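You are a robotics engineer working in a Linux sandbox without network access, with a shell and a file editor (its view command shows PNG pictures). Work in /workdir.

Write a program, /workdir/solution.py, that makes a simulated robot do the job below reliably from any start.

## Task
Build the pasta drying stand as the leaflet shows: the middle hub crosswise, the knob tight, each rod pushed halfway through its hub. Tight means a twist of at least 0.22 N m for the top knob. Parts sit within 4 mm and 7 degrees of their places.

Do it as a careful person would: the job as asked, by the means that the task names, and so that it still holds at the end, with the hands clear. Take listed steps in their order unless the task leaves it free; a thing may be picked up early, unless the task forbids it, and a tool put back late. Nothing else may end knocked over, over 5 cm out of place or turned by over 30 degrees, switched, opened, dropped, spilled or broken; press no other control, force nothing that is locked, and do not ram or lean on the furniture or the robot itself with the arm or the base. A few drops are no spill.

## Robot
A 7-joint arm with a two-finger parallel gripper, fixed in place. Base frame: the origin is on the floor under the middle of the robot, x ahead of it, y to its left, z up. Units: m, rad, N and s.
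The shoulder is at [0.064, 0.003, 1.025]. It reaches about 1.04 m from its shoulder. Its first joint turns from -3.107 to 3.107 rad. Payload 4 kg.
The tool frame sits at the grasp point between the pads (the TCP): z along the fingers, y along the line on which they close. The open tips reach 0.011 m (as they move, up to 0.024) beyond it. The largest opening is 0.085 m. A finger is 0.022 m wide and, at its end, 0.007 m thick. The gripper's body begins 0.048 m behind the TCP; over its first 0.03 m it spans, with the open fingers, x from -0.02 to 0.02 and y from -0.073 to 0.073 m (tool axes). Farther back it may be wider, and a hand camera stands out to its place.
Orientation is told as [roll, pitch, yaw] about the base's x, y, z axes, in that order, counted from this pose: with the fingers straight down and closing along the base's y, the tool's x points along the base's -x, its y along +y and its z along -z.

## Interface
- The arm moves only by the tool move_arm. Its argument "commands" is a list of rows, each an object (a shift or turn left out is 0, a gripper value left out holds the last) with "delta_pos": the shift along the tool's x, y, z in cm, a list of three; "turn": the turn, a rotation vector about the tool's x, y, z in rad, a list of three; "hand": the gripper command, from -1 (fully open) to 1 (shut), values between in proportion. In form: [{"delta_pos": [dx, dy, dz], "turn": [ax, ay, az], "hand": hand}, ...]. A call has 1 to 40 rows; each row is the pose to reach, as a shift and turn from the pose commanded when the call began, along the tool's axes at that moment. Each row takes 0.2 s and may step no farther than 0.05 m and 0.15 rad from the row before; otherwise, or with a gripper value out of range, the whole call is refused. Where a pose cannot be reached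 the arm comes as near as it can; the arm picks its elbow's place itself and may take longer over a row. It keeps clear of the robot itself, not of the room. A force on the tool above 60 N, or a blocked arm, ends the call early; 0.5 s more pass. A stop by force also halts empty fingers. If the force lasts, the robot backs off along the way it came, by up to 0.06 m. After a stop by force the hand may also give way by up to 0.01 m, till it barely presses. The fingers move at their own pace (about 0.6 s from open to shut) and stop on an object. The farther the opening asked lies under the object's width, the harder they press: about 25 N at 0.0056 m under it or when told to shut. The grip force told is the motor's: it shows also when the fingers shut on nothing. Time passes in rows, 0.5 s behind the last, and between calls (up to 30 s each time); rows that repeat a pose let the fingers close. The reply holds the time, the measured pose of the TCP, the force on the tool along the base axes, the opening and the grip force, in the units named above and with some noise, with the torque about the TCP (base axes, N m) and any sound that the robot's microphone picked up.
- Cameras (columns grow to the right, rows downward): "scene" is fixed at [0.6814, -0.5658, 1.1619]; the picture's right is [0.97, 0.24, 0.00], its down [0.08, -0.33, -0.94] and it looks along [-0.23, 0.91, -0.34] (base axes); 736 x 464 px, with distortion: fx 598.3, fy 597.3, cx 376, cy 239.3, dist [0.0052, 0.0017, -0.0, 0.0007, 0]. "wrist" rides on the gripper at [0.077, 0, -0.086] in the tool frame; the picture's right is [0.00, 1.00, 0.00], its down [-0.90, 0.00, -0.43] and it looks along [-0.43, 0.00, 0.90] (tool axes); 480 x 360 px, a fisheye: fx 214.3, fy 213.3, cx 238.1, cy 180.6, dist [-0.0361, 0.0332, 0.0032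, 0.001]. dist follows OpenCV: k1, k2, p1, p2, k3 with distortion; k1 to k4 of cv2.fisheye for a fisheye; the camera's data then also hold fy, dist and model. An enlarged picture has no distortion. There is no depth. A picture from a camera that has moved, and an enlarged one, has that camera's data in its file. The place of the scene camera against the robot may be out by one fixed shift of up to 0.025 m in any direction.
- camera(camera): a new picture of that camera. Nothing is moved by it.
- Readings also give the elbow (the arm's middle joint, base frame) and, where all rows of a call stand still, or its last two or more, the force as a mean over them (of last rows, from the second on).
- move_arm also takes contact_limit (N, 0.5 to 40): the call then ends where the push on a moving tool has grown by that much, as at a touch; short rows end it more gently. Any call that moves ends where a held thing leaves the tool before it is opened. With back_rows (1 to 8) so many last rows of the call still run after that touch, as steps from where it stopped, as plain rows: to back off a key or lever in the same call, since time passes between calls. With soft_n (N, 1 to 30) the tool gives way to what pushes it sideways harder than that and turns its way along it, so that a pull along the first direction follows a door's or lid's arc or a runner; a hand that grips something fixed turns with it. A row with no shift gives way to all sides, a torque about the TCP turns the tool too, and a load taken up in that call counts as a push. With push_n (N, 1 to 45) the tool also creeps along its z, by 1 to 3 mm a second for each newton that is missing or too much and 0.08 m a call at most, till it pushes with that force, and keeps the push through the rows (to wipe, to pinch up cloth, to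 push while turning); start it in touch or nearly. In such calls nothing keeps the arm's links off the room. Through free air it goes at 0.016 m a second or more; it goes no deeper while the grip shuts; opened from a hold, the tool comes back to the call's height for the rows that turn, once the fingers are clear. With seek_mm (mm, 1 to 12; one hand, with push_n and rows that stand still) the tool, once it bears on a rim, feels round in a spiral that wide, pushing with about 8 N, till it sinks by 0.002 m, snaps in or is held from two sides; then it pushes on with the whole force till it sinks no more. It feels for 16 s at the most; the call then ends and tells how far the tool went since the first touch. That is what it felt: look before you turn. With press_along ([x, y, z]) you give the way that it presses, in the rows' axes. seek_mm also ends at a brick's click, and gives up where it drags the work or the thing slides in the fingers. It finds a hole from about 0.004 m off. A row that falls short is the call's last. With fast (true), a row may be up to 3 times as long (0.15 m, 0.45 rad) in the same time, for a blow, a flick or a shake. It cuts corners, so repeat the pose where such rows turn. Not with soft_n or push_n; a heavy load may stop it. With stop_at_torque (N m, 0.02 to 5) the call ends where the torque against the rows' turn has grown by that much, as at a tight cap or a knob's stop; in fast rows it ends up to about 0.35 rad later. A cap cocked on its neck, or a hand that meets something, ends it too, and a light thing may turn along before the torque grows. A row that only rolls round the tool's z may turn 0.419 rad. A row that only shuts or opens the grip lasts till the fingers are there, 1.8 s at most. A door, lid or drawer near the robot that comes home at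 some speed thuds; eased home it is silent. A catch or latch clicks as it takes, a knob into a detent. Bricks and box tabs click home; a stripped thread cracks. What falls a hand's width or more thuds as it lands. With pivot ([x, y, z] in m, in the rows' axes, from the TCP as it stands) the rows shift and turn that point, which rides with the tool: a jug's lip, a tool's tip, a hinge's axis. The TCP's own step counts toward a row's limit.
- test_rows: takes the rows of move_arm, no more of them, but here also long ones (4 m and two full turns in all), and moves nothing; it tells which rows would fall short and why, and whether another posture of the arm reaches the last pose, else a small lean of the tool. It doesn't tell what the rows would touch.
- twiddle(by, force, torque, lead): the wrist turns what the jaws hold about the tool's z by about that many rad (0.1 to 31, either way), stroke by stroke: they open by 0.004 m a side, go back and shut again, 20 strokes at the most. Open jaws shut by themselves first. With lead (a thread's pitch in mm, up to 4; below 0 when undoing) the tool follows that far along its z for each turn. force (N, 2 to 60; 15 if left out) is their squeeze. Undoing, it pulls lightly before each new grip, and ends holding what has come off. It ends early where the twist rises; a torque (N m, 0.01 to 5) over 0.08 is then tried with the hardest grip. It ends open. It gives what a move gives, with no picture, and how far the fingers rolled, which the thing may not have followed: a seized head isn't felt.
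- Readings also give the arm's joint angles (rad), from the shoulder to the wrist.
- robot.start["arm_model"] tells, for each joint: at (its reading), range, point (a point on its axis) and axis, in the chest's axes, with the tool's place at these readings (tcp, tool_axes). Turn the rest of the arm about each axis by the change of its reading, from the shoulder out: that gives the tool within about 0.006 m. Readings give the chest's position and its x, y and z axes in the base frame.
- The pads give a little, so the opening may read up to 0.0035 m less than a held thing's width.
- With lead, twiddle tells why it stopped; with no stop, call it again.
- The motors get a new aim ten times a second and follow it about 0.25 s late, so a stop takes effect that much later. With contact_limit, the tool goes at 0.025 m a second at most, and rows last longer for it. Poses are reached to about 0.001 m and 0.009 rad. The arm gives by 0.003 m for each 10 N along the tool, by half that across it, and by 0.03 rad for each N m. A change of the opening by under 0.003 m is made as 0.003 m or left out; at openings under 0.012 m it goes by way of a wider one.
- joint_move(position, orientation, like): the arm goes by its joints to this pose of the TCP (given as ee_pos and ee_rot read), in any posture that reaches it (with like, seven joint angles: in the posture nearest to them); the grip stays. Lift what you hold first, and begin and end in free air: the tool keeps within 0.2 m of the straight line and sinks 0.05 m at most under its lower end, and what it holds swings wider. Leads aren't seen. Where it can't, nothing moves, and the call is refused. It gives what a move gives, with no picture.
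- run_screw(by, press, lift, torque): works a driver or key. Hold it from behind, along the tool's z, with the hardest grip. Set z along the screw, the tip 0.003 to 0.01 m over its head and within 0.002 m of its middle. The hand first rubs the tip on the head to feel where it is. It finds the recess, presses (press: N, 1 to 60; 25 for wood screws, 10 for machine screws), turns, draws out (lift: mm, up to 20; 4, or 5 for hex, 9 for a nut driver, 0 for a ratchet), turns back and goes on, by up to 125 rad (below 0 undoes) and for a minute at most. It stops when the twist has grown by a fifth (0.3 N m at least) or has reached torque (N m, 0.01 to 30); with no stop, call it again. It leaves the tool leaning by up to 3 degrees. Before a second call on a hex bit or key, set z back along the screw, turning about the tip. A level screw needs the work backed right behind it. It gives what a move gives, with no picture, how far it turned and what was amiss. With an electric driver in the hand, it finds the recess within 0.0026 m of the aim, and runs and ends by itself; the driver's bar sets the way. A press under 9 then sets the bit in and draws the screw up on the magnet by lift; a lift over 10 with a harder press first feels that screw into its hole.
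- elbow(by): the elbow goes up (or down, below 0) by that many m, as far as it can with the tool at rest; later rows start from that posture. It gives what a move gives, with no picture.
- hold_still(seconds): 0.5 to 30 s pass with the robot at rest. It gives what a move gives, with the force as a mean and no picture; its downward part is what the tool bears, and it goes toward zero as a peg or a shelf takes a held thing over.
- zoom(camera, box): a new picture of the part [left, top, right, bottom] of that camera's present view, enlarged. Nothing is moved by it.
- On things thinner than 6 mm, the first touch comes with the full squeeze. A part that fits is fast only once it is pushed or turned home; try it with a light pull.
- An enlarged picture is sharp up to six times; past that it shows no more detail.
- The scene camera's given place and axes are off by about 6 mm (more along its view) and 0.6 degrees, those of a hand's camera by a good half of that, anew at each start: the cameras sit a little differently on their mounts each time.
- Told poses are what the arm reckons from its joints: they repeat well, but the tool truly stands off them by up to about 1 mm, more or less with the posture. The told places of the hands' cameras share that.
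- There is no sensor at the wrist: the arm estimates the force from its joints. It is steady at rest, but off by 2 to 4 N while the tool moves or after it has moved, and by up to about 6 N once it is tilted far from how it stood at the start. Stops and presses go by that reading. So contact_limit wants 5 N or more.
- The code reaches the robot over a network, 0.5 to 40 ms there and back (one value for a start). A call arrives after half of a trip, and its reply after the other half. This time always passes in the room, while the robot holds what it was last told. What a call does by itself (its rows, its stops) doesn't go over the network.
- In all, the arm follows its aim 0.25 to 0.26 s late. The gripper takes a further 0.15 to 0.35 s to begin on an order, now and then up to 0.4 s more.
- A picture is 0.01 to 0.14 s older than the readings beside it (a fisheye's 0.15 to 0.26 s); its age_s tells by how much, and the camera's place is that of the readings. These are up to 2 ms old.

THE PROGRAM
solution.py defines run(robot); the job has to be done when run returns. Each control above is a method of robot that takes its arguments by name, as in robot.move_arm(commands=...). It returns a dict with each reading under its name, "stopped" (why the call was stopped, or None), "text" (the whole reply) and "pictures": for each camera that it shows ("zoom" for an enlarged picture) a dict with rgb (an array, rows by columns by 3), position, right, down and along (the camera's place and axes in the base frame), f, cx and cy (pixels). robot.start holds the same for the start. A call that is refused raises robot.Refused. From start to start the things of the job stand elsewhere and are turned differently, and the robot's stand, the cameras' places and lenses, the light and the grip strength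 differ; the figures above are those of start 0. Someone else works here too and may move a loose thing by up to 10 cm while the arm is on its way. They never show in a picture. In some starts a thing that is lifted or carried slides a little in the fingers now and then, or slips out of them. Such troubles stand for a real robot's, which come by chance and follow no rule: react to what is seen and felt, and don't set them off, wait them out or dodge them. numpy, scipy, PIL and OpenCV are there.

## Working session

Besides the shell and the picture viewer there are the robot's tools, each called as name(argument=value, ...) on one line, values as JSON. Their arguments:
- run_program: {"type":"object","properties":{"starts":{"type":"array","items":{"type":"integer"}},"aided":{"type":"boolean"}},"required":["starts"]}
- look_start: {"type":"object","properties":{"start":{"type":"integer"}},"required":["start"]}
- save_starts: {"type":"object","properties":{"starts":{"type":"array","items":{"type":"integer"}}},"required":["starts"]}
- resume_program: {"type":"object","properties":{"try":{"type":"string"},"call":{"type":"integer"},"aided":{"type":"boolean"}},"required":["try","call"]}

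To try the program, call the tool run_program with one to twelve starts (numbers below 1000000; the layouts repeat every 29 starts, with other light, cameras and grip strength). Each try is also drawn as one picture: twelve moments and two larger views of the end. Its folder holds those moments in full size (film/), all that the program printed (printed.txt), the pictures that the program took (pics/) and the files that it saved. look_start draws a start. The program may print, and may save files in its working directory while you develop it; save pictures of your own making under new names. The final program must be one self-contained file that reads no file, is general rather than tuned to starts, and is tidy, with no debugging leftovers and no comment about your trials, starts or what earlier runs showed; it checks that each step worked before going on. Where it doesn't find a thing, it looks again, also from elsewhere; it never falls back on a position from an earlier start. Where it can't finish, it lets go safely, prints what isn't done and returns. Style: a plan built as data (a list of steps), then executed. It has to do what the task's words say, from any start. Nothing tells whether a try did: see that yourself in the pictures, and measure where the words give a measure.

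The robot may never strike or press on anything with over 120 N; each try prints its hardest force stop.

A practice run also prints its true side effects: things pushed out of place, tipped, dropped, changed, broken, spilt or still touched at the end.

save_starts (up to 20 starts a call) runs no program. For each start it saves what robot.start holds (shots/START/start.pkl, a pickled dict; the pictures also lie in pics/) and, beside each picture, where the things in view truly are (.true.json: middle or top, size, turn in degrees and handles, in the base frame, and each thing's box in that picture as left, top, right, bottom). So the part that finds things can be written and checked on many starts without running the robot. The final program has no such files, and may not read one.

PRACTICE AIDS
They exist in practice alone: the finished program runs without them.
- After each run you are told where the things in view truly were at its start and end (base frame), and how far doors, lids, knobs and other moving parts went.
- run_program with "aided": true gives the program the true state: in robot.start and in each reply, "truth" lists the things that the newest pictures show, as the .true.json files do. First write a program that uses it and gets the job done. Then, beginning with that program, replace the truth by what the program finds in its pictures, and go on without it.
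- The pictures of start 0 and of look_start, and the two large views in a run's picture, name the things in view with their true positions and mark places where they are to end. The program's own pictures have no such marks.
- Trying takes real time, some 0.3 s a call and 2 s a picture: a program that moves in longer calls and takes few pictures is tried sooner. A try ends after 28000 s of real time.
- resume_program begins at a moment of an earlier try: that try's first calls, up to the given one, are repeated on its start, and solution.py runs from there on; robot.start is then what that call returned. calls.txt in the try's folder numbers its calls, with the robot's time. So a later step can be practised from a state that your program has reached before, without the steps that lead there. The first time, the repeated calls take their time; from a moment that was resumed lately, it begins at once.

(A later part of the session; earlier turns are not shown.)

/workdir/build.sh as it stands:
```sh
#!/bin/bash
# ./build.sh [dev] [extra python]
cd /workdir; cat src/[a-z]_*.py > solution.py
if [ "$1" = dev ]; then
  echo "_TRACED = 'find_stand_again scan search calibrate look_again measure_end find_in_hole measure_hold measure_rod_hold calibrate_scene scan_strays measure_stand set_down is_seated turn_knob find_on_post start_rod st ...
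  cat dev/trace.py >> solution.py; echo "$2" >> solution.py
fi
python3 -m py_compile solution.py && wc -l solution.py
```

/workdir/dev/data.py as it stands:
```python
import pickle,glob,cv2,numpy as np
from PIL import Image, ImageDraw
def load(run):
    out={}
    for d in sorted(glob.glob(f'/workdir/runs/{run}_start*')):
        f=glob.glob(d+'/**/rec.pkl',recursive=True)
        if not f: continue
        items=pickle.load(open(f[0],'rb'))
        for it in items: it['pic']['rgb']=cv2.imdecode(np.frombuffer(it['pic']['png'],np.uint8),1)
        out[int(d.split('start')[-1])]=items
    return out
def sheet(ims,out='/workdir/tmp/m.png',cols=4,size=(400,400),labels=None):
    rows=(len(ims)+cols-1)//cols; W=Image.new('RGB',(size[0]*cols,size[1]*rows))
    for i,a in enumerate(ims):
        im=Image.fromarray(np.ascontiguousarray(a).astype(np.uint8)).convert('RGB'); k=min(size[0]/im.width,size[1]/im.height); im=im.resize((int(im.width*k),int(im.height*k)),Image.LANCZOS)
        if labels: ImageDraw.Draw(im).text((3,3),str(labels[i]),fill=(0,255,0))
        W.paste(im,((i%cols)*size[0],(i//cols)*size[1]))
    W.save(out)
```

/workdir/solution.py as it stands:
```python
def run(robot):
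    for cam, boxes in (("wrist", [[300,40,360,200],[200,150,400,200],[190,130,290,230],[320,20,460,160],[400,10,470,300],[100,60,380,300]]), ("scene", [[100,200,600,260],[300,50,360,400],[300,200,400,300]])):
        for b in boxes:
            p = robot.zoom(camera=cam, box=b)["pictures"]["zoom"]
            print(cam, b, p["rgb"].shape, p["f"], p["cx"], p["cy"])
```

```bash
cd /workdir && cat src/h_scout* src/i_hand*
```

```text
# ---------------------------------------------------------------- finding things

WORK_HEIGHT = 0.85
LOOKING_DOWN = 0.44
DRIFT = 0.35
CALIBRATION = [(0.6, 0), (0, 0), (0.25, -2.1), (0.25, 0), (0.25, 2.1)]  # leans and wrist turns


class Scout:
    """Moves about and looks, to keep the things of the room where they truly are."""

    def __init__(self, robot):
        self.robot, self.arm = robot, Arm(robot)
        self.camera, self.scene = Camera(robot, self.arm), SceneCamera(robot, self.arm)
        self.room = Room(self.arm)
        self.stripes = []                   # the views of this search, each with its rod guesses

    def mind_grip(self):
        """Raises Trouble if the held part has left the hand."""
        arm, room = self.arm, self.room
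        if arm.stopped:
            arm.rest()
        if room.held and arm.width < SIZE[room.held.kind].min() - 0.005:
            room.held = None
            raise Trouble("the part slipped out of the fingers")

    def right_elbow(self):
        """Sets the elbow, which drifts aside as the tool moves, back on top."""
        arm = self.arm
        if DRIFT < arm.drift < QUARTER and abs(arm.joints[1]) > 0.2:
            arm.read(self.robot.elbow(by=0.3))
        if arm.drift > DRIFT and self.room.gap() > 0.01 + 0.04 * min(arm.drift, 1.5) ** 2:
            arm.swing(arm.pose)

    def go(self, pose):
        arm = self.arm
        for goal in along_path([arm.pose, *self.room.route(pose)], 0.16, 1.2)[1:]:
            self.right_elbow()
            arrived = arm.follow([goal])
            self.mind_grip()
            if not arrived or norm(arm.pose[:3] - goal[:3]) > 0.006:
                arm.barred.append(goal)
                raise Trouble("the hand did not get where it should")

    def sights(self, target, distance, slant, but=()):
        """Goes to one place after another that shows a target, at a slant from straight down."""
        arm, room, tried = self.arm, self.room, []
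        poses = np.array([
            self.camera.pose_for(target, far * distance, heading, lean, slant + LOOKING_DOWN - lean)
            for far, heading, lean in itertools.product(
                (1, 1.3, 1.7), arm.pose[3] + np.arange(16) * np.pi / 8, (0.2, LOOKING_DOWN, 0.75))
            if -0.15 < slant + LOOKING_DOWN - lean < 0.62])
        eyes = (tool_frame(poses) @ self.camera.mount)[:, :3, 3]
        gaps = room.clearance(poses, arm.width, room.obstacles() + room.tops, room.load)
        free = (arm.ease(poses) > 0.05) & (gaps > 0.02)
        costs = [arm.effort(pose) + 6 * norm(eye - target) for pose, eye in zip(poses, eyes)]
        for index in np.argsort(costs):
            if (free[index] and all(abs(wrap(poses[index, 3] - heading)) > 0.9 for heading in tried)
                    and not any(thing.hides(target[None], eyes[index], 0.01)[0]
                                for thing in room.in_sight(room.held, *but))):
                tried.append(poses[index, 3])
                with contextlib.suppress(NoWay):
                    self.go(poses[index])
                    yield

    def overlook(self, azimuth):
        """Goes high up, from where the camera looks straight down on the work."""
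        arm = self.arm
        pose = np.r_[arm.shoulder + 0.36 * toward(azimuth) + 0.125 * Z, azimuth, 0, LOOKING_DOWN]
        if self.room.tops:
            self.go(pose)
        else:
            arm.shift(max(pose[2] - arm.pose[2], 0) * Z)
        if not arm.swing(pose):
            arm.follow([pose])

    def spot_foot(self):
        """Looks round for the foot, first where the scene camera looks."""
        eye, along = self.scene.place[:3, 3], self.scene.place[:3, 2]
        azimuth = self.arm.azimuth(eye + along * (WORK_HEIGHT - eye[2]) / min(along[2], -0.1))
        for turn in (0, 0.6, -0.6, 1.2, -1.2, 1.8, -1.8):
            self.overlook(azimuth + turn)
            view = self.camera.wide()
            foot, score = best_fit(spot_feet(view), view, [0.01, 0.01, 0.02, 0, 0, 0], reach=0.01)
            if score > 0.45:
                foot, score = best_fit(foot.spins(), self.camera.close_up(foot.position + 0.1 * Z, 0.13),
                                       [0.01, 0.01, 0.02, 0, 0, 0.1], reach=0.01)
            if score > 0.45:
                return foot, view
        raise Trouble("the foot is not to be seen")

    def calibrate(self):
        """Measures the foot, and with it the camera's place on the hand, from several sides."""
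        arm, camera, foot = self.arm, self.camera, self.room.foot
        views = []
        for lean, turn in CALIBRATION:
            aimed = np.r_[foot.position + STUD_TOP * Z, arm.azimuth(foot.position), 0, lean]
            pose = arm.pose_of(tool_frame(aimed) @ frame(-0.06 * Z, turn * Z))
            if arm.ease(pose)[0] > 0:
                self.go(pose)
                views.append(camera.close_up(foot.position + 0.04 * Z, 0.13))
        if len(views) < 2:
            raise Trouble("the foot is out of reach")
        adjust = partial(fit, foot, views, [0.01, 0.01, 0.01, 0, 0, 0.1],
                         mount_spread=[0.004] * 3 + [0.007] * 3)
        adjust(reach=0.015)
        foot.place = best_fit(foot.spins(), views[0], [0.002, 0.002, 0.002, 0, 0, 0.1])[0].place
        adjust(reach=0.008)
        score = adjust(reach=0.002)
        if score < 0.75:
            raise Trouble("the foot's outline does not fit")
        camera.mount = views[0].mount

    def calibrate_scene(self):
        """Measures the scene camera's place by the foot and the parts around it."""
        scene, room = self.scene, self.room
        view = scene.close_up(room.foot.corners, 0.05)
        for seen in likeliest([room.foot], view, grid(0.048, 0.003, view.place[:3, :2].T)):
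            view.mount = inverse(view.tool) @ frame(room.foot.position - seen.position) @ view.place
        adjust = partial(fit, room.foot, view, STILL, room.in_sight(),
                         mount_spread=[0.015] * 3 + [0.01] * 3)
        adjust(reach=0.006)
        if adjust(reach=0.003, landmarks=room.loose + room.stack) > 0.65:
            scene.mount, scene.is_calibrated = view.mount, True

    def find_stand(self):
        """Finds the foot, the board that it stands on and the leaflet."""
        room = self.room
        room.foot, view = self.spot_foot()
        room.leaflet = spot_leaflet(view, room.foot)[0]
        self.calibrate()
        view.mount = self.camera.mount
        for _ in itertools.chain([None], self.sights(room.foot.position, 0.5, 0.2, [room.foot])):
            view = view or self.camera.wide()
            leaflet, score = spot_leaflet(view, room.foot)
            room.leaflet = leaflet if score > 0.5 else None
            room.board, score = spot_board(view, room.foot, room.in_sight())
            if score > 0.5:
                room.tops = [room.board, Thing("table", room.board.place)]
                return
            view = None
        raise Trouble("the board is not to be seen")

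    def scan(self):
        """Adds the missing parts that are to be seen from here to the loose ones."""
        room, camera = self.room, self.camera
        view, level = camera.wide(), room.foot.position[2]
        for colour, kinds in (("red", ("hub", "knob")), ("pale", ("collar",))):
            alike = [thing for thing in room.in_sight() if thing.solids[0].colour in (colour, "pale")
                     and (colour == "pale" or thing is not room.foot)]
            spots = spot_blobs(view, colour, level + 0.022, alike)
            for spot in [spot for spot in spots if room.board.distance(spot) < 0.2][:10]:
                wanted = [kind for kind in kinds if room.missing(kind)]
                if wanted and all(thing.distance(spot) > 0.008 for thing in room.loose + room.stack
                                  if thing.kind != "rod"):
                    part, score = identify(camera.close_up(spot, 0.06), wanted, spot,
                                           room.rest_heights(spot), room.in_sight())
                    if score > 0.7:
                        room.loose.append(part)
        if room.missing("rod"):
            stripes = spot_rods(view, level + RACK_HEIGHT, room.in_sight())
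            if room.rack:
                self.scan_strays(view, stripes)
            else:
                self.scan_rack(stripes)

    def scan_rack(self, stripes):
        room = self.room
        for rod in stripes:
            if (room.missing("rod") and room.is_over_board(rod) and self.measure_rod(rod, 5) > 0.85
                    and room.may_lie(rod, 0.003)):
                room.loose.append(rod)

    def scan_strays(self, view, stripes):
        """Finds rods that lie anyhow, by crossing this view's stripes with those of earlier ones."""
        room = self.room
        for earlier, others in self.stripes:
            choose = partial(best_fit, spread=[0.01] * 3 + [0.1] * 3, others=room.in_sight())
            for stripe, other in itertools.product(stripes, others):
                rod = cross_sights(view.eye, stripe, earlier.eye, other)
                if not (rod and room.missing("rod") and room.may_lie(rod, 0.03)):
                    continue
                rod, score = choose(rod.slides(0.012, 5), [earlier, view])
                if score > 0.55 and room.may_lie(rod, 0.0045):
                    near = self.camera.close_up(self.camera.rod_in_view(rod), 0.03)
                    rod, score = choose(rod.slides(0.006, 4), [earlier, near])
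                    if score > 0.75 and room.may_lie(rod, 0.0035):
                        room.settle(rod)
                        room.loose.append(rod)
        self.stripes.append((view, stripes))

    def search(self, kinds):
        """Looks from one place after another, till all parts of these kinds are known."""
        arm, room = self.arm, self.room
        lengthwise = [placed(room.board.place, [x, y, 0]) for y in (0, 0.2, -0.2) for x in (-0.25, 0, 0.25)]
        nearest = sorted(lengthwise[:3], key=lambda spot: norm(spot - arm.pose[:3]))
        tours = [self.sights(spot, 0.42, 0, room.in_sight()) for spot in nearest + lengthwise[3:]]
        self.stripes = []
        for tour in tours + tours[:3]:
            if not any(map(room.missing, kinds)):
                return
            for _ in itertools.islice(tour, 1):
                self.scan()

    def measure_rod(self, rod, slides=0):
        """Fits a rod of known height to what the camera sees of it; gives the score."""
        view = self.camera.close_up(self.camera.rod_in_view(rod), 0.02 + 0.006 * slides)
        choose = partial(best_fit, views=view, spread=[0, 0.005, 0.01, 0.03, 0, 0],
                         others=self.room.in_sight(rod), axes=rod.place[:3, :3], reach=0.005)
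        best = choose([rod.moved(aside * rod.place[:3, 1], yaw * Z)
                       for aside in (-0.006, 0, 0.006) for yaw in (-0.025, 0, 0.025)])[0]
        best, score = choose(best.slides(0.006, slides))
        rod.place = best.place
        return score

    def measure_end(self, rod):
        """Slides a rod along itself till its nearest end in view fits; tells whether one does."""
        others = self.room.in_sight(rod)
        ends = [end for end in rod.points_along(ROD_ENDS)
                if self.camera.shows(end + np.outer([-0.015, 0, 0.015], rod.axis), others).all()]
        if not ends:
            return False
        view = self.camera.close_up(min(ends, key=lambda end: norm(end - self.arm.pose[:3])), 0.025)
        best, score = best_fit(rod.slides(0.004, 4), view, [0.0005, 0.003, 0.003, 0, 0, 0], others,
                               axes=rod.place[:3, :3], reach=0.003)
        if score > 0.7:
            rod.place = rod.moved(rod.axis * ((best.position - rod.position) @ rod.axis)).place
        return score > 0.7

    def look_again(self, part):
        """Measures a loose part anew; forgets it, and looks round, if it is no longer there."""
        room = self.room
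        is_loose = part in room.loose
        if part.kind == "rod":
            found = self.measure_rod(part) > 0.7
            if found:
                self.measure_end(part)
        else:
            view = self.camera.close_up(part.position, 0.06)
            found = fit(part, view, [0.003, 0.003, 0.001, 0, 0, 0.1], room.in_sight(part)) > 0.78
            if not found:
                other, score = identify(view, [part.kind], part.position,
                                        room.rest_heights(part.position), room.in_sight(part))
                found = score > 0.68
                part.place = other.place if found else part.place
        if not found:
            room.forget(part)
        if not found and is_loose:
            self.scan()
            self.search([part.kind])
        return found

    def measure_stand(self, view):
        """Corrects the stand's place by a view of it from near."""
        room = self.room
        foot = room.foot.moved()
        score = fit(foot, view, [0.002, 0.002, 0, 0, 0, 0.02], room.in_sight(room.foot), reach=0.003)
        if score < 0.6:
            raise StandMoved
        room.move_stand(foot.place)

    def find_stand_again(self):
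        """Looks from above for the foot, which is no longer where it was."""
        room = self.room
        for _ in self.sights(room.foot.position, 0.45, 0, room.in_sight()):
            view, heading = self.camera.wide(), heading_of(room.foot.place[:3, 0])
            foot, score = best_fit(likeliest([room.foot], view, grid(0.13, 0.005), [room.held] * bool(room.held)),
                                   view, [0.01, 0.01, 0, 0, 0, 0], reach=0.01)
            if score > 0.45:
                foot, score = best_fit(foot.spins(), self.camera.close_up(foot.position + 0.1 * Z, 0.13),
                                       [0.005, 0.005, 0, 0, 0, 0.1])
            if score > 0.45:
                turn = wrap(heading_of(foot.place[:3, 0]) - heading, QUARTER)
                return room.move_stand(frame(foot.position, (heading + turn) * Z))


# ---------------------------------------------------------------- handling parts

DEPTHS = (0.012, 0.016, 0.020, 0.024)
MANNERS = {"collar": dict(leans=(0.35, 0.5, 0.2), depths=DEPTHS),
           "hub": dict(leans=(0.35, 0.5, 0.2), depths=DEPTHS),
           "knob": dict(leans=(0, 0.15, 0.35), depths=(0.010, 0.014, 0.018)),
           "rod": dict(leans=(0.44, 0.6, 0.28), depths=(0.012, 0.014), offsets=(0.02,))}
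ANY_MANNER = dict.fromkeys(SIZE, dict(leans=(0, 0.18, -0.18, 0.35, -0.35, 0.7, 0.87, -0.7),
                                      depths=(0.004, 0.008, *DEPTHS)))
ANY_MANNER["rod"] = dict(leans=(0, 0.18, 0.44), depths=(0.008, 0.012, 0.016, 0.019, 0.0205),
                         offsets=(0, 0.045, -0.045))
SLACK = 0.014
IN_GRIP = np.array([0.003, 0.0015, 0.003, 0.005, 0.08, 0.005])


class Hand(Scout):
    """Takes parts and lets them go. A function ways(grasp) tells where a part so held can go."""

    def choose(self, parts, manner, ways):
        """The best grasp, of any of the parts, that leaves a way to go on; or None."""
        grasps = [grasp for part in parts for grasp in self.room.grasps(part, **manner)
                  if part not in self.room.loose or not self.room.is_covered(part)]
        best, least = None, np.inf
        for grasp in sorted(grasps, key=lambda grasp: grasp.cost):
            if grasp.cost < least:
                cost = grasp.cost + min((way.cost for way in ways(grasp)), default=np.inf)
                if cost < least:
                    best, least = grasp, cost
        return best

    def open_ways(self, ways):
        """The ways that the held part can go, the best first."""
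        arm, room = self.arm, self.room
        grasp = Grasp(0, room.held, arm.pose, room.hold, arm.width, arm.width + SLACK)
        return sorted((way for way in ways(grasp) if way.cost < np.inf),
                      key=lambda way: way.cost + arm.effort(way.poses[0]) / 2)

    def best_way(self, ways):
        return next(iter(self.open_ways(ways)), None)

    def feel(self, shift, limit=6, step=0.003):
        """Shifts the tool slowly; tells whether it met nothing."""
        free = self.arm.shift(shift, step, contact_limit=limit)
        self.mind_grip()
        return free

    def close_on(self, grasp):
        """Goes down from the hover onto a part and grips it."""
        arm, room = self.arm, self.room
        arm.follow([grasp.pose], 0.006, contact_limit=8)
        if norm(arm.pose[:3] - grasp.pose[:3]) < 0.003:
            arm.open_to(0)
            if -0.005 < arm.width - grasp.width < 0.003:
                miss = inverse(arm.place) @ tool_frame(grasp.pose)
                room.forget(grasp.part)
                room.held = grasp.part
                room.hold = frame(miss[:3, 3] * (X + Z), turn_of(miss) * Y) @ grasp.hold
                return
            arm.open_to(grasp.opening)
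        arm.follow([backed(arm.pose, HOVER)])
        if grasp.part in room.loose:
            room.forget(grasp.part)
        raise Trouble("the fingers did not close on the part")

    def grip(self, parts, manner, ways):
        """Grips one of the parts that parts() lists, after a look from just above it.

        Tells whether any of them can be gripped in this manner.
        """
        arm, seen = self.arm, None
        for _ in range(10):
            grasp = seen and self.choose([seen], manner, ways) or self.choose(parts(), manner, ways)
            if not grasp:
                return False
            hover = backed(grasp.pose, HOVER)
            is_near = grasp.part is seen and arm.effort(hover) < 0.06
            if abs(arm.width - grasp.opening) > 0.003:
                arm.open_to(grasp.opening)
            self.go(hover)
            if is_near:
                self.close_on(grasp)
                return True
            seen = grasp.part if self.look_again(grasp.part) else None
        raise Trouble("the part keeps moving")

    def lift(self):
        """Lifts the held part straight up; off the post, if it is on it."""
        offset = placed(self.arm.place, self.room.hold[:3, 3]) - self.room.foot.position
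        self.arm.shift((STUD_TOP + 0.025 - offset[2] if norm(offset[:2]) < 0.008 else 0.045) * Z, 0.02)
        self.mind_grip()

    def measure_hold(self, *also):
        """Measures how the part lies in the fingers, in a view that shows other points too."""
        arm, room = self.arm, self.room
        arm.rest()
        self.mind_grip()
        others, part, axes = room.in_sight(room.held), room.held, arm.place[:3, :3]
        view = self.camera.close_up(np.vstack([part.corners, *also]), 0.014)
        slid = [part.moved(shift, pitch * axes[:, 1]) for pitch in (0, -0.25, 0.25)
                for shift in grid(0.006, 0.006, axes.T[::2])]
        scores = np.array([fit(guess, view, IN_GRIP, others, axes) for guess in slid])
        doubts = [10 * norm(guess.position - part.position)
                  + 0.2 * norm(turn_of(guess.place @ inverse(part.place))) for guess in slid]
        best = np.argmax(scores - doubts)
        self.note_hold(slid[best], scores[best])
        return view

    def measure_rod_hold(self, hub=None):
        """Measures how a rod lies in the fingers; a hub near its tip corrects the scene camera."""
        arm, room = self.arm, self.room
        arm.rest()
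        self.mind_grip()
        others, rod, axes = room.in_sight(room.held), room.held, arm.place[:3, :3]
        choose = partial(best_fit, spread=IN_GRIP * [1, 1, 1, 1, 0.4, 1], others=others, axes=axes)
        views = [self.camera.close_up(self.camera.rod_in_view(rod), 0.02)]
        if self.scene.is_calibrated:
            side = self.scene.close_up(np.vstack([rod.corners, (hub or rod).corners]), 0.025)
            if hub and fit(hub, side, STILL, room.in_sight(), reach=0.003,
                           mount_spread=[0.001] * 3 + [0] * 3) < 0.6:
                side.mount = self.scene.mount
            tipped = [rod.moved(depth * axes[:, 2], pitch * axes[:, 1])
                      for depth in np.arange(-1, 3) * 0.006 for pitch in np.arange(-8, 9) * 0.05]
            best, score = choose(tipped, side)
            if score > 0.55:
                rod, views = best, views + [side]
        self.note_hold(*choose(rod.slides(0.005, 5), views))

    def note_hold(self, part, score):
        if score < 0.55:
            raise Unclear
        self.room.hold = inverse(self.arm.place) @ part.place

    def release(self, away=HOVER):
        """Opens the fingers a little and draws them back; gives the part, where it was let go."""
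        arm, room = self.arm, self.room
        part, room.held = room.held, None
        part.place = arm.place @ room.hold
        arm.open_to(arm.width + SLACK)
        arm.follow([backed(arm.pose, away)], 0.02)
        return part

    def resting_places(self, grasp):
        """The ways to put a part down: best a rod on the rack, and others upright on the board."""
        arm, room, kind, hold = self.arm, self.room, grasp.part.kind, grasp.hold
        places = [slot @ frame(turn=flip * np.pi * X)
                  for slot in room.rack for flip in (0, 1) if kind == "rod"]
        upright = hold[:3, 2] if abs(hold[1, 2]) < 0.7 else hold[:3, 0]
        leans = wrap(np.arctan2(upright[0], -upright[2]) + np.arange(4) * QUARTER)
        for spot, lean, heading in itertools.product(
                room.free_spots(grasp.part), leans[np.abs(leans) < 1.2], np.arange(-2, 3) * np.pi / 4):
            turn = (tool_frame([0, 0, 0, arm.azimuth(spot) + heading, 0, lean]) @ hold)[:3, :3]
            height = np.abs(turn[2]) @ SIZE[kind]
            if height < 0.1:
                places.append(frame(spot + height / 2 * Z, turn))
        for place, drop in itertools.product(places, (0.001, 0.004, 0.012)):
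            pose = shifted(arm.pose_of(place @ inverse(hold)), drop * Z)
            poses = [shifted(pose, 0.03 * Z), pose, backed(pose, HOVER)]
            fitness = {"rod": not room.is_astray(Thing(kind, place)),
                       "knob": place[2, 2]}.get(kind, abs(place[2, 2]))
            cost = 5 * (1 - fitness) + 200 * drop + room.strain(poses, grasp)
            if cost < np.inf and room.clearance(pose, 0, room.in_sight(grasp.part), (kind, hold)) > 0.004:
                yield Way(cost, place, poses)

    def set_down(self, is_handy=bool):
        """Puts the held part down, if possible at a place where is_handy(part) holds."""
        with contextlib.suppress(Unclear):
            self.measure_rod_hold() if self.room.held.kind == "rod" else self.measure_hold()
        ways = self.open_ways(self.resting_places)
        if not ways:
            raise Trouble("there is no place to put the part")
        way = next((way for way in ways if is_handy(Thing(self.room.held.kind, way.place))), ways[0])
        self.go(way.poses[0])
        self.feel(way.poses[1][:3] - self.arm.pose[:3])
        self.room.loose.append(self.release())

    def fetch(self, kind, ways):
        """Gets a part into the hand so that it has a way to go on, turning it over if need be."""
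        room = self.room

        def parts():
            return [part for part in room.loose if part.kind == kind]

        def strays():
            return [part for part in parts() if room.is_astray(part)]

        manners = [(MANNERS[kind], ways), (ANY_MANNER[kind], self.resting_places)]
        for _ in range(4):
            if room.held and room.held.kind == kind and self.best_way(ways):
                return
            if room.held:
                self.set_down(lambda part: self.choose([part], MANNERS[kind], ways))
            self.search([kind])
            if not any(self.grip(some, *manner) for some in (strays, parts) for manner in manners):
                break
            self.lift()
        raise Trouble(f"no {kind} can be taken")
```

```bash
cd /workdir && cat src/j_job* dev/trace.py
```

```text
# ---------------------------------------------------------------- the job

STACK = ["collar", "hub", "collar", "hub", "collar", "hub", "knob"]
KNOB_LEVEL = len(STACK) - 1
HOLES = [(f"{which} rod of the {name} hub", level, side)
         for name, level in (("lowest", 1), ("middle", 3), ("top", 5))
         for which, side in (("first", 1), ("second", -1))]
KNOB_TORQUE, KNOB_LEAD = 0.35, 1.25
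ROD_PLAY = 0.0012
ROD_RISES = (0, 0.0015, -0.0015, 0.003, -0.003)
ROLLS = (0, 0.18, -0.18, 0.35, -0.35)
STROKE_MANNER = dict(leans=(0.44, 0.6, 0.28, 0.1), depths=(0.008,), rolls=ROLLS,
                     offsets=(-0.11, -0.12, -0.09, -0.07, -0.05, -0.03, -0.01, 0.01))
ASIDE = [(0, 0), (0, 0), (1, 0), (-1, 0), (0, 1), (0, -1)]
TRIES = 12


def seat_height(level):
    heights = [SIZE[kind][2] for kind in STACK[:level + 1]]
    return SOCKET_TOP + sum(heights) - heights[-1] / 2


class Job(Hand):
    """The steps of the plan, each with its check. Every step can be begun anew after a Trouble."""

    def __init__(self, robot):
        super().__init__(robot)
        self.is_tight = False
        self.begun = set()                  # the holes that a rod has been brought to

    # ---- getting ready

    def survey(self):
        room = self.room
        if not room.tops:
            self.find_stand()
        self.search(COUNT)
        self.calibrate_scene()
        room.rack = [rod.place.copy() for rod in room.loose if rod.kind == "rod"]
        room.fixtures[1:] = [Thing("rails", place) for place in room.rack]
        if room.rack:
            self.face_foot(min(room.rack, key=lambda place: norm(place[:3, 3] - room.foot.position)))

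    def face_foot(self, slot):
        """Picks the post's face for the lowest hub, so that its rods do not hang over the rack."""
        foot = self.room.foot
        yaw = heading_of(foot.place[:3, 0])
        wanted = heading_of(slot[:3, 2]) + QUARTER
        foot.place = frame(foot.position, (yaw + round((wanted - yaw) / QUARTER) * QUARTER) * Z)

    def is_surveyed(self):
        return self.room.missing(STACK[0]) < COUNT[STACK[0]]

    # ---- collars and hubs

    def seats(self, level, grasp):
        """The ways to bring a part onto the post: a pose to look from, the entry, and the end."""
        arm, room, kind = self.arm, self.room, STACK[level]
        half = SIZE[kind][2] / 2
        if kind == "knob":
            yaws, end = np.arange(12) * np.pi / 6, STUD_TOP - 0.007 + half
        else:
            yaws = QUARTER * (np.arange(4) if kind == "collar" else np.array([0, 2]) + level // 2)
            end = max(seat_height(level) + 0.001, POST_TOP - 0.012 - half)
        for yaw in yaws:
            place = room.foot.place @ frame(end * Z, yaw * Z)
            if (place @ inverse(grasp.hold))[2, 2] > -0.5:
                return
            last = arm.pose_of(place @ inverse(grasp.hold))
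            entry = shifted(last, (STUD_TOP + 0.005 + half - end) * Z)
            poses = [shifted(entry, 0.003 * Z - 0.045 * toward(entry[3])), entry, last]
            if abs(last[4]) < 0.3 and -0.2 < last[5] < 1:
                yield Way(room.strain(poses, grasp), place, poses)

    def put_on_post(self, level):
        """Leads a part over the top of the post; the hand still holds it then."""
        arm, room, kind = self.arm, self.room, STACK[level]
        ways = partial(self.seats, level)
        rim, depth = (STUD_TOP, 0.005) if kind == "knob" else (POST_TOP, 0.008)
        for aside in ASIDE:
            self.fetch(kind, ways)
            self.go(self.best_way(ways).poses[0])
            self.measure_stand(self.measure_hold(room.foot.position + POST_TOP * Z))
            way = self.best_way(ways)
            if not way:
                continue
            self.go(way.poses[1])
            bottom = placed(room.hold, -SIZE[kind][2] / 2 * Z)
            mouth = placed(room.foot.place, [*np.multiply(aside, 0.0015), rim])
            if self.feel(mouth + 0.004 * Z - placed(arm.place, bottom)):
                arm.aim(bottom, mouth + 0.004 * Z)
                self.feel(-(0.004 + depth) * Z, step=0.002)
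                if placed(arm.place, bottom)[2] < mouth[2] - depth + 0.002:
                    self.feel((way.poses[2][2] - arm.pose[2]) * Z, limit=8, step=0.005)
                    return
            arm.shift((way.poses[1][2] - arm.pose[2]) * Z)
        raise Trouble("the part does not go onto the post")

    def leave_on_post(self, away):
        room, part = self.room, self.release(away)
        part.place = frame(room.foot.position + seat_height(len(room.stack)) * Z,
                           heading_of(part.place[:3, 0]) * Z)
        room.stack.append(part)

    def find_on_post(self, part):
        """Looks whether a part hangs above its seat; it then counts as loose again."""
        room = self.room
        room_above = room.foot.position[2] + STUD_TOP + 0.02 - part.position[2]
        guesses = [part.moved(height * Z) for height in np.arange(0.006, room_above, 0.006)]
        view = self.camera.close_up([guesses[0].position, guesses[-1].position], 0.04)
        found, score = best_fit(guesses, view, [0.002, 0.002, 0.005, 0.1, 0.1, 0.2], room.in_sight())
        if score > 0.7:
            room.loose.append(found)

    def thread(self, level):
        room = self.room
        if len(room.stack) > level and not self.is_seated(level):
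            self.find_on_post(room.stack.pop())
        if len(room.stack) == level:
            self.put_on_post(level)
            self.leave_on_post(HOVER)

    def is_seated(self, level):
        room, part = self.room, self.room.stack[level]
        for _ in itertools.islice(self.sights(part.position, 0.2, 0.6, room.in_sight()), 3):
            found = part.moved()
            score = fit(found, self.camera.close_up(part.position, 0.045),
                        [0.0015, 0.0015, 0.003, 0.01, 0.01, 0.05], room.in_sight(part))
            if score > 0.6 and norm(found.position - part.position) < 0.003:
                return True
        return False

    # ---- the knob

    def surround_knob(self):
        """Sets the open fingers round the knob, as upright as the arm's reach lets it."""
        arm = self.arm
        point = self.room.stack[KNOB_LEVEL].position + 0.014 * Z
        poses = [np.r_[point, arm.azimuth(point), 0, lean] for lean in np.arange(0, 0.2, 0.01)]
        pose = next((pose for pose in poses if arm.ease(pose)[0] > -0.05), poses[-1])
        if norm(arm.pose[:3] - point) > 0.015:
            arm.open_to(SIZE["knob"][0] + SLACK)
            self.go(backed(pose, 0.035))
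        arm.follow([pose], 0.01)
        arm.aim(0 * Z, point)

    def turn_knob(self):
        """Turns the knob on by some turns, if the fingers find it; notes whether it resists."""
        arm, room = self.arm, self.room
        self.surround_knob()
        arm.open_to(0)
        if arm.width < SIZE["knob"][0] - 0.005:
            room.stack.pop()
            arm.open_to(SIZE["knob"][0] + SLACK)
            raise Trouble("the knob is not on the post")
        arm.read(self.robot.twiddle(by=31, force=15, torque=KNOB_TORQUE, lead=KNOB_LEAD))
        self.is_tight = "torque" in (arm.stopped or "")

    def screw_knob(self):
        arm = self.arm
        if len(self.room.stack) == KNOB_LEVEL:
            self.put_on_post(KNOB_LEVEL)
            self.leave_on_post(0)
        for _ in range(6):
            self.turn_knob()
            if self.is_tight:
                break
        azimuth = arm.azimuth(arm.pose)
        arm.follow([np.r_[arm.pose[:3], azimuth, 0, 0.05], np.r_[arm.pose[:3] + 0.045 * Z, azimuth, 0, 0.25]])
        self.overlook(azimuth)

    def is_knob_tight(self):
        return self.is_tight and self.is_seated(KNOB_LEVEL)

    # ---- rods

    def hole(self, level, side):
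        return placed(self.room.stack[level].place, side * HOLE_OFFSET * X)

    def entries(self, level, side, grasp):
        """The ways to bring a rod through a hole: a pose to look from, the entry, and the end."""
        arm, room = self.arm, self.room
        hole, hub = self.hole(level, side), room.stack[level]
        for sign, roll in itertools.product((1, -1), ROLLS):
            ahead = sign * hub.place[:3, 1]
            place = rod_frame(hole - SIZE["rod"][2] / 2 * ahead, ahead) @ frame(turn=roll * Z)
            pose = arm.pose_of(place @ inverse(grasp.hold))
            poses = [shifted(pose, depth * ahead + rise * Z)
                     for depth, rise in ((-0.046, 0.075), (-0.036, 0), (0.018, 0))]
            shows_hub = 0.2 < pose[5] < 0.8 and norm(hole - pose[:3]) < 0.145
            if shows_hub and room.clearance(poses, grasp.width, room.obstacles(grasp.part, hub),
                                            ("rod", grasp.hold)).min() > 0.002:
                yield Way(2 * abs(roll) + room.strain(poses, grasp), place, poses)

    def measure_hub(self, level):
        """The hub of a level as it is seen from here, or None."""
        hub = self.room.stack[level]
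        found, score = best_fit([hub.moved()], self.camera.close_up(hub.corners, 0.01),
                                [0.003, 0.003, 0, 0, 0, 0.05], self.room.in_sight(hub))
        return found if score > 0.5 else None

    def is_hub_still(self, level):
        hub = self.room.stack[level]
        if self.camera.shows(hub.corners).sum() < 4:
            return True
        found = self.measure_hub(level)
        return bool(found) and norm(found.position - hub.position) < 0.003

    def push_rod(self, level, shift):
        """Pushes the held rod along; takes the push back if the rod sticks or the stand gives."""
        before = self.arm.pose[:3]
        has_slid = self.feel(shift, step=0.004) and self.is_hub_still(level)
        if not has_slid:
            self.feel(before - self.arm.pose[:3], limit=10)
        return has_slid

    def rod_in_hole(self, level, side, offset):
        """A rod with its middle at an offset from a hole; it droops if that is outside the hub."""
        ahead, width = self.room.stack[level].place[:3, 1], SIZE["hub"][1]
        along = offset @ ahead
        inside = np.clip((SIZE["rod"][2] + width) / 2 - abs(along), 0.01, width)
        droop = ROD_PLAY / inside * np.sign(along) * (abs(along) > width / 2)
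        borne = np.sign(along) * (width - inside) / 2
        return Thing("rod", rod_frame(self.hole(level, side), ahead) @ frame(borne * Z, droop * Y)
                     @ frame((along - borne) * Z))

    def leave_rod(self, level, side):
        offset = self.release().position - self.hole(level, side)
        self.room.rods[level, side] = self.rod_in_hole(level, side, offset)

    def bring_rod(self, level, side):
        """Brings a rod before its hole, measuring the hub and the hold; gives the way in."""
        ways = partial(self.entries, level, side)
        self.fetch("rod", ways)
        self.go(self.best_way(ways).poses[0])
        hub, found = self.room.stack[level], self.measure_hub(level)
        if not found:
            raise StandMoved
        hub.place = found.place
        for _ in range(2):
            self.measure_rod_hold(hub)
            way = self.best_way(ways)
            if not way:
                raise Trouble("the rod has slid too far in the fingers")
            self.go(way.poses[1])
        return way

    def start_rod(self, level, side):
        """Leads a rod's tip into its hole, and lets it rest there."""
        arm, room = self.arm, self.room
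        for rise in ROD_RISES:
            way = self.bring_rod(level, side)
            tip, ahead = placed(room.hold, ROD_ENDS[1] * Z), way.place[:3, 2]
            arm.aim(tip, self.hole(level, side) - 0.024 * ahead + rise * Z)
            self.begun.add((level, side))
            if self.push_rod(level, 0.014 * ahead) and self.push_rod(level, 0.012 * ahead):
                self.push_rod(level, 0.016 * ahead)
                return self.leave_rod(level, side)
            arm.follow([way.poses[1]], 0.005)
        self.set_down()
        raise Trouble("the rod does not go into its hole")

    def find_in_hole(self, level, side):
        """Looks whether a rod that has got lost is in a hole, and how far."""
        room = self.room
        for _ in itertools.islice(self.sights(self.hole(level, side), 0.36, 0.2, room.in_sight()), 2):
            guesses = [self.rod_in_hole(level, side, along * room.stack[level].place[:3, 1])
                       for along in np.arange(-0.155, 0.16, 0.01)]
            view = self.camera.close_up([guesses[0].position, guesses[-1].position], 0.1)
            rod, score = best_fit(guesses, view, [0.001, 0.001, 0.005, 0.02, 0.02, 0],
                                  room.in_sight(), axes=guesses[0].place[:3, :3])
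            if score > 0.7:
                room.rods[level, side] = rod
                return

    def strokes(self, level, side, grasp):
        """The ways to level a rod and push it toward its middle; the longer ones cost less."""
        hole, place = self.hole(level, side), tool_frame(grasp.pose) @ grasp.hold
        ahead = self.room.stack[level].place[:3, 1]
        ahead = ahead * np.sign(ahead @ place[:3, 2])
        along = (place[:3, 3] - hole) @ ahead
        first = self.arm.pose_of(rod_frame(hole + along * ahead, ahead) @ inverse(grasp.hold))
        for share in (1, 0.8, 0.65, 0.5, 0.35):
            last = shifted(first, -share * along * ahead)
            strain = self.room.strain([first, (first + last) / 2, last, backed(last, HOVER)], grasp)
            yield Way((share < 1) + 3 * (1 - share) + strain, place, [first, last])

    def stroke(self, level, side):
        """Grips a rod anew and pushes it on, as far toward its middle as the hand can."""
        arm, room = self.arm, self.room
        ways = partial(self.strokes, level, side)
        if not self.grip(lambda: [rod for hole, rod in room.rods.items() if hole == (level, side)],
                         STROKE_MANNER, ways):
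            raise Trouble("the rod cannot be gripped")
        way = self.best_way(ways)
        if way:
            arm.follow([way.poses[0]])
            for pose in along_path(way.poses, 0.045)[1:]:
                if not self.push_rod(level, pose[:3] - arm.pose[:3]):
                    break
        self.leave_rod(level, side)

    def off_centre(self, level, side):
        rod = self.room.rods[level, side]
        return abs((rod.position - self.hole(level, side)) @ rod.axis)

    def fit_rod(self, level, side):
        room = self.room
        if (level, side) not in room.rods and (level, side) in self.begun and room.missing("rod"):
            self.find_in_hole(level, side)
        if (level, side) not in room.rods:
            self.start_rod(level, side)
        for _ in range(4):
            if self.off_centre(level, side) > 0.002:
                self.stroke(level, side)

    def is_centred(self, level, side):
        """Looks at an end of the rod; a rod that is not to be seen counts as lost."""
        rod = self.room.rods[level, side]
        ends = sorted(rod.points_along(ROD_ENDS), key=lambda end: norm(end - self.arm.pose[:3]))
        tours = [itertools.islice(self.sights(end, 0.2, 0.35, [rod]), 2) for end in ends]
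        is_near = norm(ends[0] - self.arm.pose[:3]) < 0.1
        for _ in itertools.chain([None] * int(is_near), *tours):
            if self.measure_end(rod):
                return self.off_centre(level, side) <= 0.002
        self.room.forget(rod)
        return False

    def fit_rods(self):
        for _, *hole in HOLES:
            self.fit_rod(*hole)

    def are_centred(self):
        return all(self.is_centred(*hole) for _, *hole in HOLES)

    # ---- the end

    def withdraw(self):
        if self.room.held:
            self.set_down()
        if self.room.tops:
            self.overlook(self.arm.azimuth(self.room.foot.position))
        self.arm.open_to(0.085)

    def is_clear(self):
        return self.room.clearance(self.arm.pose, self.arm.width, self.room.obstacles())[0] > 0.03

    def carry_out(self, step):
        """Does a step till its check passes; tells whether it did."""
        has_moved, self.arm.barred = False, []
        for attempt in range(TRIES):
            try:
                if attempt % 3 == 2 and self.room.held:
                    self.set_down()
                if has_moved:
                    self.find_stand_again()
                    has_moved = False
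                step.action(self, *step.arguments)
                if step.check(self, *step.arguments):
                    return True
            except (Trouble, self.robot.Refused) as trouble:
                print(f"{step.what}: {trouble}")
                has_moved |= isinstance(trouble, StandMoved)
        return False


Step = namedtuple("Step", "what action check arguments")
PLAN = [
    Step("find the foot and the parts", Job.survey, Job.is_surveyed, ()),
    Step("put the first collar on the post", Job.thread, Job.is_seated, (0,)),
    Step("put the lowest hub on the post", Job.thread, Job.is_seated, (1,)),
    Step("put the second collar on the post", Job.thread, Job.is_seated, (2,)),
    Step("put the middle hub on the post, crosswise", Job.thread, Job.is_seated, (3,)),
    Step("put the third collar on the post", Job.thread, Job.is_seated, (4,)),
    Step("put the top hub on the post", Job.thread, Job.is_seated, (5,)),
    Step("screw the knob on, tight", Job.screw_knob, Job.is_knob_tight, ()),
    *[Step(f"push the {name} halfway through", Job.fit_rod, Job.is_centred, hole) for name, *hole in HOLES],
    Step("see that every rod is still halfway through", Job.fit_rods, Job.are_centred, ()),
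    Step("draw the hand clear", Job.withdraw, Job.is_clear, ()),
]


def run(robot):
    job = Job(robot)
    for number, step in enumerate(PLAN):
        if not job.carry_out(step):
            job.carry_out(PLAN[-1])
            print("Not done: " + "; ".join(left.what for left in PLAN[number:-1] or PLAN[-1:]))
            return
    print("The stand is built.")


# ---- dev tracing
import pickle as _pickle, time as _time, traceback as _tb, sys as _sys
np.set_printoptions(precision=1, suppress=True, linewidth=200)
_L = open('log.txt', 'w'); _Q = open('q.txt', 'w'); _S = dict(t=0, n=0, depth=0, truth=None, job=None, views=[], t0=_time.time(), quiet=0)
_NAMES = {'marble foot': 'foot', 'collar': 'collar', 'hub': 'hub', 'top knob': 'knob', 'drying rod': 'rod'}
def _log(*a): print('%6.1f #%d %s' % (_S['t'], _S['n'], ' ' * _S['depth']), *a, file=_L, flush=True)
def _err(thing):
    T = [t for t in _S['truth'] or [] if _NAMES.get(t['name']) == thing.kind]
    if not T: return ''
    c = lambda t: np.array(t['centre']) - (0.138 * Z if thing.kind == 'foot' else 0)
    t = min(T, key=lambda t: norm(c(t) - thing.position))
    extra = ''
    if thing.kind == 'rod' and 'foot_top_z' in t:
        lo, hi = t['foot_top_z']; ends = sorted(thing.position[2] + s * 0.14 * thing.axis[2] for s in (-1, 1))
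        extra = ' ends %s' % (np.array([ends[0] - lo - 0.005, ends[1] - hi + 0.005]) * 1000)
    return 'err %s tilt %s' % ((thing.position - c(t)) * 1000, t['tilt']) + extra
class _Robot:
    def __init__(s, r): s.r, s.start, s.Refused = r, r.start, r.Refused
    def __getattr__(s, name):
        def call(**kw):
            _S['n'] += 1; r = getattr(s.r, name)(**kw); _S['t'] = r.get('t', _S['t'])
            if r.get('truth'): _S['truth'] = r['truth']
            if r.get('stopped') or r.get('heard') or name == 'twiddle':
                _log('!!', name, (r.get('stopped') or '').replace('the force on the tool changed by as much as was asked', 'CONTACT').split(';')[0], r.get('heard'), r.get('ee_pos'), r.get('grip_width'), r.get('fingers rolled', ''), r.get('joint angles') if name == 'twiddle' else '')
            if name in ('move_arm', 'joint_move', 'elbow', 'twiddle'):
                print(_S['n'], name, len(kw.get('commands', ())), r.get('ee_pos'), r.get('joint angles'), r.get('contact_force'), r.get('grip_width'), [l for l in r['text'].split('\n') if 'out of reach' in l], file=_Q, flush=True)
            if name in ('camera', 'zoom'): _S['pic'] = list(r['pictures'].values())[0]
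            return r
        return call
def _wrap(cls, name, show=lambda a: ''):
    f = getattr(cls, name)
    def g(self, *a, **k):
        _log(name, show(a)); _S['depth'] += 1
        try: return f(self, *a, **k)
        except Trouble as e:
            if not getattr(e, 'seen', 0): _log('TROUBLE', e); e.seen = 1
            raise
        finally: _S['depth'] -= 1
    setattr(cls, name, g)
_P = lambda p: '%s %s' % (np.round(p[:3] * 1000).astype(int), np.round(np.degrees(p[3:])).astype(int))
_wrap(Scout, 'go', lambda a: _P(a[0]))
_wrap(Job, 'carry_out', lambda a: '===== %s (real %d)' % (a[0].what, _time.time() - _S['t0']))
_wrap(Hand, 'close_on', lambda a: '%s %s w %.3f cost %.2f' % (a[0].part.kind, _P(a[0].pose), a[0].width, a[0].cost))
for _n in _TRACED: _wrap(next(c for c in (Scout, Hand, Job) if _n in c.__dict__), _n)
def _keep(f):
    def g(self, *a):
        v = f(self, *a); p = dict(_S['pic']); p['png'] = cv2.imencode('.jpg', p.pop('rgb'), [1, 96])[1].tobytes(); v.number = len(_S['views'])
        _S['views'].append(dict(name=self.name, pic=p, place=v.tool.copy(), mount=v.mount.copy(), width=v.width, truth=_S['truth'], n=_S['n'], fits=[]))
        return v
    return g
Camera.wide, Camera.close_up = _keep(Camera.wide), _keep(Camera.close_up)
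def _note(what, thing, first, view, score, others):
    view = np.atleast_1d(view)[-1]
    _log('%s v%d %s %.2f' % (what, view.number, thing.kind, score), thing.position * 1000, 'moved', (thing.position - first[:3, 3]) * 1000,
         np.degrees(turn_of(thing.place @ inverse(first))), _err(thing))
    _S['views'][view.number]['fits'].append(dict(kind=thing.kind, place=thing.place.copy(), first=first, score=score, mount=view.mount.copy(), others=[(o.kind, o.place.copy()) for o in others]))
_fit, _best_fit, _identify = fit, best_fit, identify
def fit(thing, views, spread, others=(), *a, **k):
    first = thing.place.copy(); score = _fit(thing, views, spread, others, *a, **k)
    _S.setdefault('fits', []).append((thing.position.copy(), score))
    if not _S['quiet']: _note('fit', thing, first, views, score, others)
    return score
def best_fit(guesses, views, spread, others=(), **k):
    view = views
    first = guesses[len(guesses) // 2].place.copy() if guesses else None
    _S['quiet'] += 1; thing, score = _best_fit(guesses, view, spread, others, **k); _S['quiet'] -= 1
    if thing and not _S['quiet']: _note('best/%d' % len(guesses), thing, first, view, score, others)
    return thing, score
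def identify(view, kinds, position, heights, others):
    _S['quiet'] += 1; thing, score = _identify(view, kinds, position, heights, others); _S['quiet'] -= 1
    if thing: _note('identify', thing, frame(position), view, score, others)
    return thing, score
_mh = Hand.measure_hold
def _mh2(self, *a):
    self.room.in_sight(); first = self.arm.place @ self.room.hold; _S['quiet'] += 1; _S['fits'] = []
    try: v = _mh(self, *a)
    finally: _S['quiet'] -= 1
    t = Thing(self.room.held.kind, self.arm.place @ self.room.hold)
    _note('hold', t, first, v, min(_S['fits'], key=lambda f: norm(f[0] - t.position))[1], self.room.in_sight(self.room.held))
    return v
Hand.measure_hold = _mh2
_run = run
def run(robot):
    try: _run(_Robot(robot))
    except Exception: _log(_tb.format_exc()); print(_tb.format_exc()[-600:])
    finally: _pickle.dump(_S['views'], open('views.pkl', 'wb')); _log('real', _time.time() - _S['t0'])
```

```bash
cd /workdir && ./build.sh dev && cat tmp/c2.py && cat dev/lib.py && ls runs | tail -5
```

```text
2016 solution.py
exec(open('/workdir/dev/lib.py').read())
import sys
for run in sys.argv[1:]:
    V=views(run); out=[]
    last=[i for i,it in enumerate(V[:12]) if it['fits'] and it['fits'][-1]['kind']=='foot'][-1]
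    f=V[last]['fits'][-1]; d=inverse(V[0]['mount'])@f['mount']
    T=true_things([it['truth'] for it in V if it['truth']][0],'foot')[0]
    e=(f['place'][:3,3]-T.position); az=heading_of(T.position-[0.064,0,0])
    for it in V:
        for k,ft in enumerate(it['fits'][:1]):
            if ft['kind'] in('collar','hub','knob') and norm(ft['place'][:3,3]-it['place'][:3,3])<0.026 and it['width']<SIZE[ft['kind']].max()+0.002 and it['name']=='wrist' and len(out)<5:
                t,o=things_of(ft); v=vw(it,k)
                s=fit(t,v,[0.003,0.003,0.003,0.005,0.08,0.005],o,it['place'][:3,:3])
                out.append('%s %.1f(%.2f<%.2f)'%(t.kind[0],1000*placed(inverse(it['place']),t.position)[1],s,ft['score']))
    print(run,'mount',d[:3,3]*1000,np.degrees(turn_of(d)),'foot err rad %.1f tan %.1f z %.1f'%(1000*e@toward(az),1000*e@toward(az+QUARTER),1000*e[2]),*out)
import sys,glob; sys.path.insert(0,'/workdir/dev')
from data import *
import time
exec(''.join(open(f).read() for f in sorted(glob.glob('/workdir/src/[a-z]_*.py'))))
np.set_printoptions(precision=2,suppress=True,linewidth=200)
MOUNT0=frame((0.077,0,-0.086),Rotation.from_matrix(np.array([[0,1,0],[-.9028,0,-.43],[-.43,0,.9028]]).T).as_matrix())
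def mkview(it,mount=MOUNT0,told='tcp'):
    p=it['pic']
    tool=it['place'] if told=='tcp' else frame(p['position'],Rotation.from_matrix(np.c_[p['right'],p['down'],p['along']]).as_matrix())@inverse(MOUNT0)
    return View(p,tool,mount,it['width'])
def draw(view,things,others=(),k=1):
    im=cv2.resize(np.clip(view.rgb,0,255).astype(np.uint8),None,fx=k,fy=k,interpolation=cv2.INTER_CUBIC)
    for t in things:
        o=Outline(t,view,others)
        if len(o.points)==0: continue
        o.match(2)
        for p,w,d in zip(o.pixels,o.weights,o.offsets):
            cv2.circle(im,tuple(np.round(((p+.5)*k-.5)*16).astype(int).tolist()),16,(0,255,0) if w>.3 and abs(d)<1.2 else (0,0,255),-1,cv2.LINE_AA,4)
    return im
NAMES={'marble foot':'foot','collar':'collar','hub':'hub','top knob':'knob','drying rod':'rod'}
def true_things(truth,kind=None):
    out=[]
    for t in truth:
        k=NAMES.get(t['name'])
        if k is None or (kind and k!=kind): continue
        c=np.array(t['centre'],float); R=Rotation.from_euler('ZX',[t['yaw'],t['tilt']],degrees=True).as_matrix()
        if k=='foot': c[2]-=0.138
        out.append(Thing(k,frame(c,R)))
    return out

def views(run):
    V=pickle.load(open(glob.glob(f'/workdir/runs/{run}/views.pkl')[0],'rb'))
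    for it in V: it['pic']['rgb']=cv2.imdecode(np.frombuffer(it['pic']['png'],np.uint8),1)
    return V
def vw(it,k=-1): return View(it['pic'],it['place'],it['fits'][k]['mount'] if it['fits'] else it['mount'],it['width'])
def things_of(f): return Thing(f['kind'],f['place'].copy()),[Thing(k,p) for k,p in f['others']]
def show(V,ids,k=-1,cols=4,size=(400,400),raw=False):
    ims=[];lab=[]
    for i in ids:
        i,kk=(i if isinstance(i,tuple) else (i,k)); it=V[i]; v=vw(it,kk)
        if it['fits'] and not raw: t,o=things_of(it['fits'][kk]); ims.append(draw(v,[t],o)); lab.append('v%d %s %.2f'%(i,t.kind,it['fits'][kk]['score']))
        else: ims.append(it['pic']['rgb']); lab.append('v%d'%i)
    sheet(ims,cols=cols,size=size,labels=lab)
027_start143
027_start15
027_start16
027_start17
028_start0
```

run_program(starts=[16,14], aided=true)

```text
start 16: the program ran to its end; ended at 1082 s after 691 calls; force stops 0; side effects: none; picture: runs/029_start16/film.png
truly, at the start (base frame, m): marble foot middle [0.405, 0.432, 0.89], turned 116.0 degrees; collar middle [0.315, 0.589, 0.77], turned 69.0 degrees; hub middle [0.102, 0.571, 0.766], turned -40.0 degrees; collar middle [0.277, 0.68, 0.77], turned 127.0 degrees; hub middle [0.166, 0.635, 0.766], turned -46.0 degrees; collar middle [0.272, 0.734, 0.77], turned -33.0 degrees; hub middle [0.172, 0.726, 0.766], turned -81.0 degrees; drying rod middle [0.502, 0.316, 0.771], turned -45.0 degrees; drying rod middle [0.528, 0.29, 0.771], turned -45.0 degrees; drying rod middle [0.554, 0.263, 0.771], turned -45.0 degrees; drying rod middle [0.58, 0.237, 0.771], turned -45.0 degrees; drying rod middle [0.607, 0.211, 0.771], turned -45.0 degrees; drying rod middle [0.633, 0.184, 0.771], turned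 -45.0 degrees; top knob middle [0.31, 0.297, 0.769], turned -177.0 degrees; pasta board middle [0.377, 0.443, 0.756], turned -45.0 degrees; pasta stand leaflet middle [0.575, 0.618, 0.873], turned -45.0 degrees
truly, at the end (base frame, m): marble foot middle [0.405, 0.432, 0.89], turned 116.0 degrees; collar middle [0.406, 0.433, 0.84], turned 117.0 degrees; hub middle [0.405, 0.433, 0.872], turned -63.0 degrees; collar middle [0.405, 0.432, 0.904], turned 116.0 degrees; hub middle [0.405, 0.432, 0.936], turned -154.0 degrees; collar middle [0.405, 0.432, 0.968], turned -64.0 degrees; hub middle [0.405, 0.432, 1.0], turned -64.0 degrees; drying rod middle [0.396, 0.45, 0.871], turned -63.0 degrees; drying rod middle [0.413, 0.414, 0.871], turned -63.0 degrees; drying rod middle [0.423, 0.44, 0.935], turned 26.0 degrees; drying rod middle [0.387, 0.423, 0.935], turned 26.0 degrees; drying rod middle [0.397, 0.45, 0.999], turned -64.0 degrees; drying rod middle [0.414, 0.414, 0.999], turned -64.0 degrees; top knob middle [0.405, 0.432, 1.031], turned 157.0 degrees; pasta board middle [0.377, 0.442, 0.756], turned -45.0 degrees
The stand is built.

start 14: the program ran to its end; ended at 1080 s after 684 calls; force stops 0; side effects: none; picture: runs/029_start14/film.png
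truly, at the start (base frame, m): marble foot middle [0.375, 0.433, 0.89], turned 137.0 degrees; collar middle [0.201, 0.499, 0.77], turned -19.0 degrees; hub middle [0.025, 0.53, 0.766], turned 45.0 degrees; collar middle [0.105, 0.543, 0.77], turned 129.0 degrees; hub middle [0.141, 0.626, 0.766], turned 133.0 degrees; collar middle [0.168, 0.558, 0.77], turned -64.0 degrees; hub middle [0.211, 0.722, 0.766], turned 155.0 degrees; drying rod middle [0.448, 0.309, 0.771], turned -45.0 degrees; drying rod middle [0.474, 0.283, 0.771], turned -45.0 degrees; drying rod middle [0.5, 0.257, 0.771], turned -45.0 degrees; drying rod middle [0.526, 0.231, 0.771], turned -45.0 degrees; drying rod middle [0.552, 0.204, 0.771], turned -45.0 degrees; drying rod middle [0.578, 0.178, 0.771], turned -45.0 degrees; top knob middle [-0.017, 0.593, 0.769], turned -96.0 degrees; pasta board middle [0.322, 0.435, 0.756], turned -45.0 degrees
truly, at the end (base frame, m): marble foot middle [0.376, 0.433, 0.89], turned 137.0 degrees; collar middle [0.376, 0.434, 0.904], turned -44.0 degrees; hub middle [0.376, 0.434, 1.0], turned -44.0 degrees; collar middle [0.376, 0.433, 0.968], turned 136.0 degrees; hub middle [0.375, 0.434, 0.872], turned 136.0 degrees; collar middle [0.376, 0.433, 0.84], turned -44.0 degrees; hub middle [0.375, 0.433, 0.936], turned 46.0 degrees; drying rod middle [0.361, 0.447, 0.871], turned -44.0 degrees; drying rod middle [0.389, 0.419, 0.871], turned -45.0 degrees; drying rod middle [0.389, 0.448, 0.935], turned 46.0 degrees; drying rod middle [0.362, 0.419, 0.935], turned 47.0 degrees; drying rod middle [0.39, 0.42, 0.999], turned -44.0 degrees; drying rod middle [0.361, 0.448, 0.999], turned -44.0 degrees; top knob middle [0.376, 0.433, 1.031], turned -145.0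 degrees; pasta board middle [0.322, 0.435, 0.756], turned -45.0 degrees
The stand is built.
```

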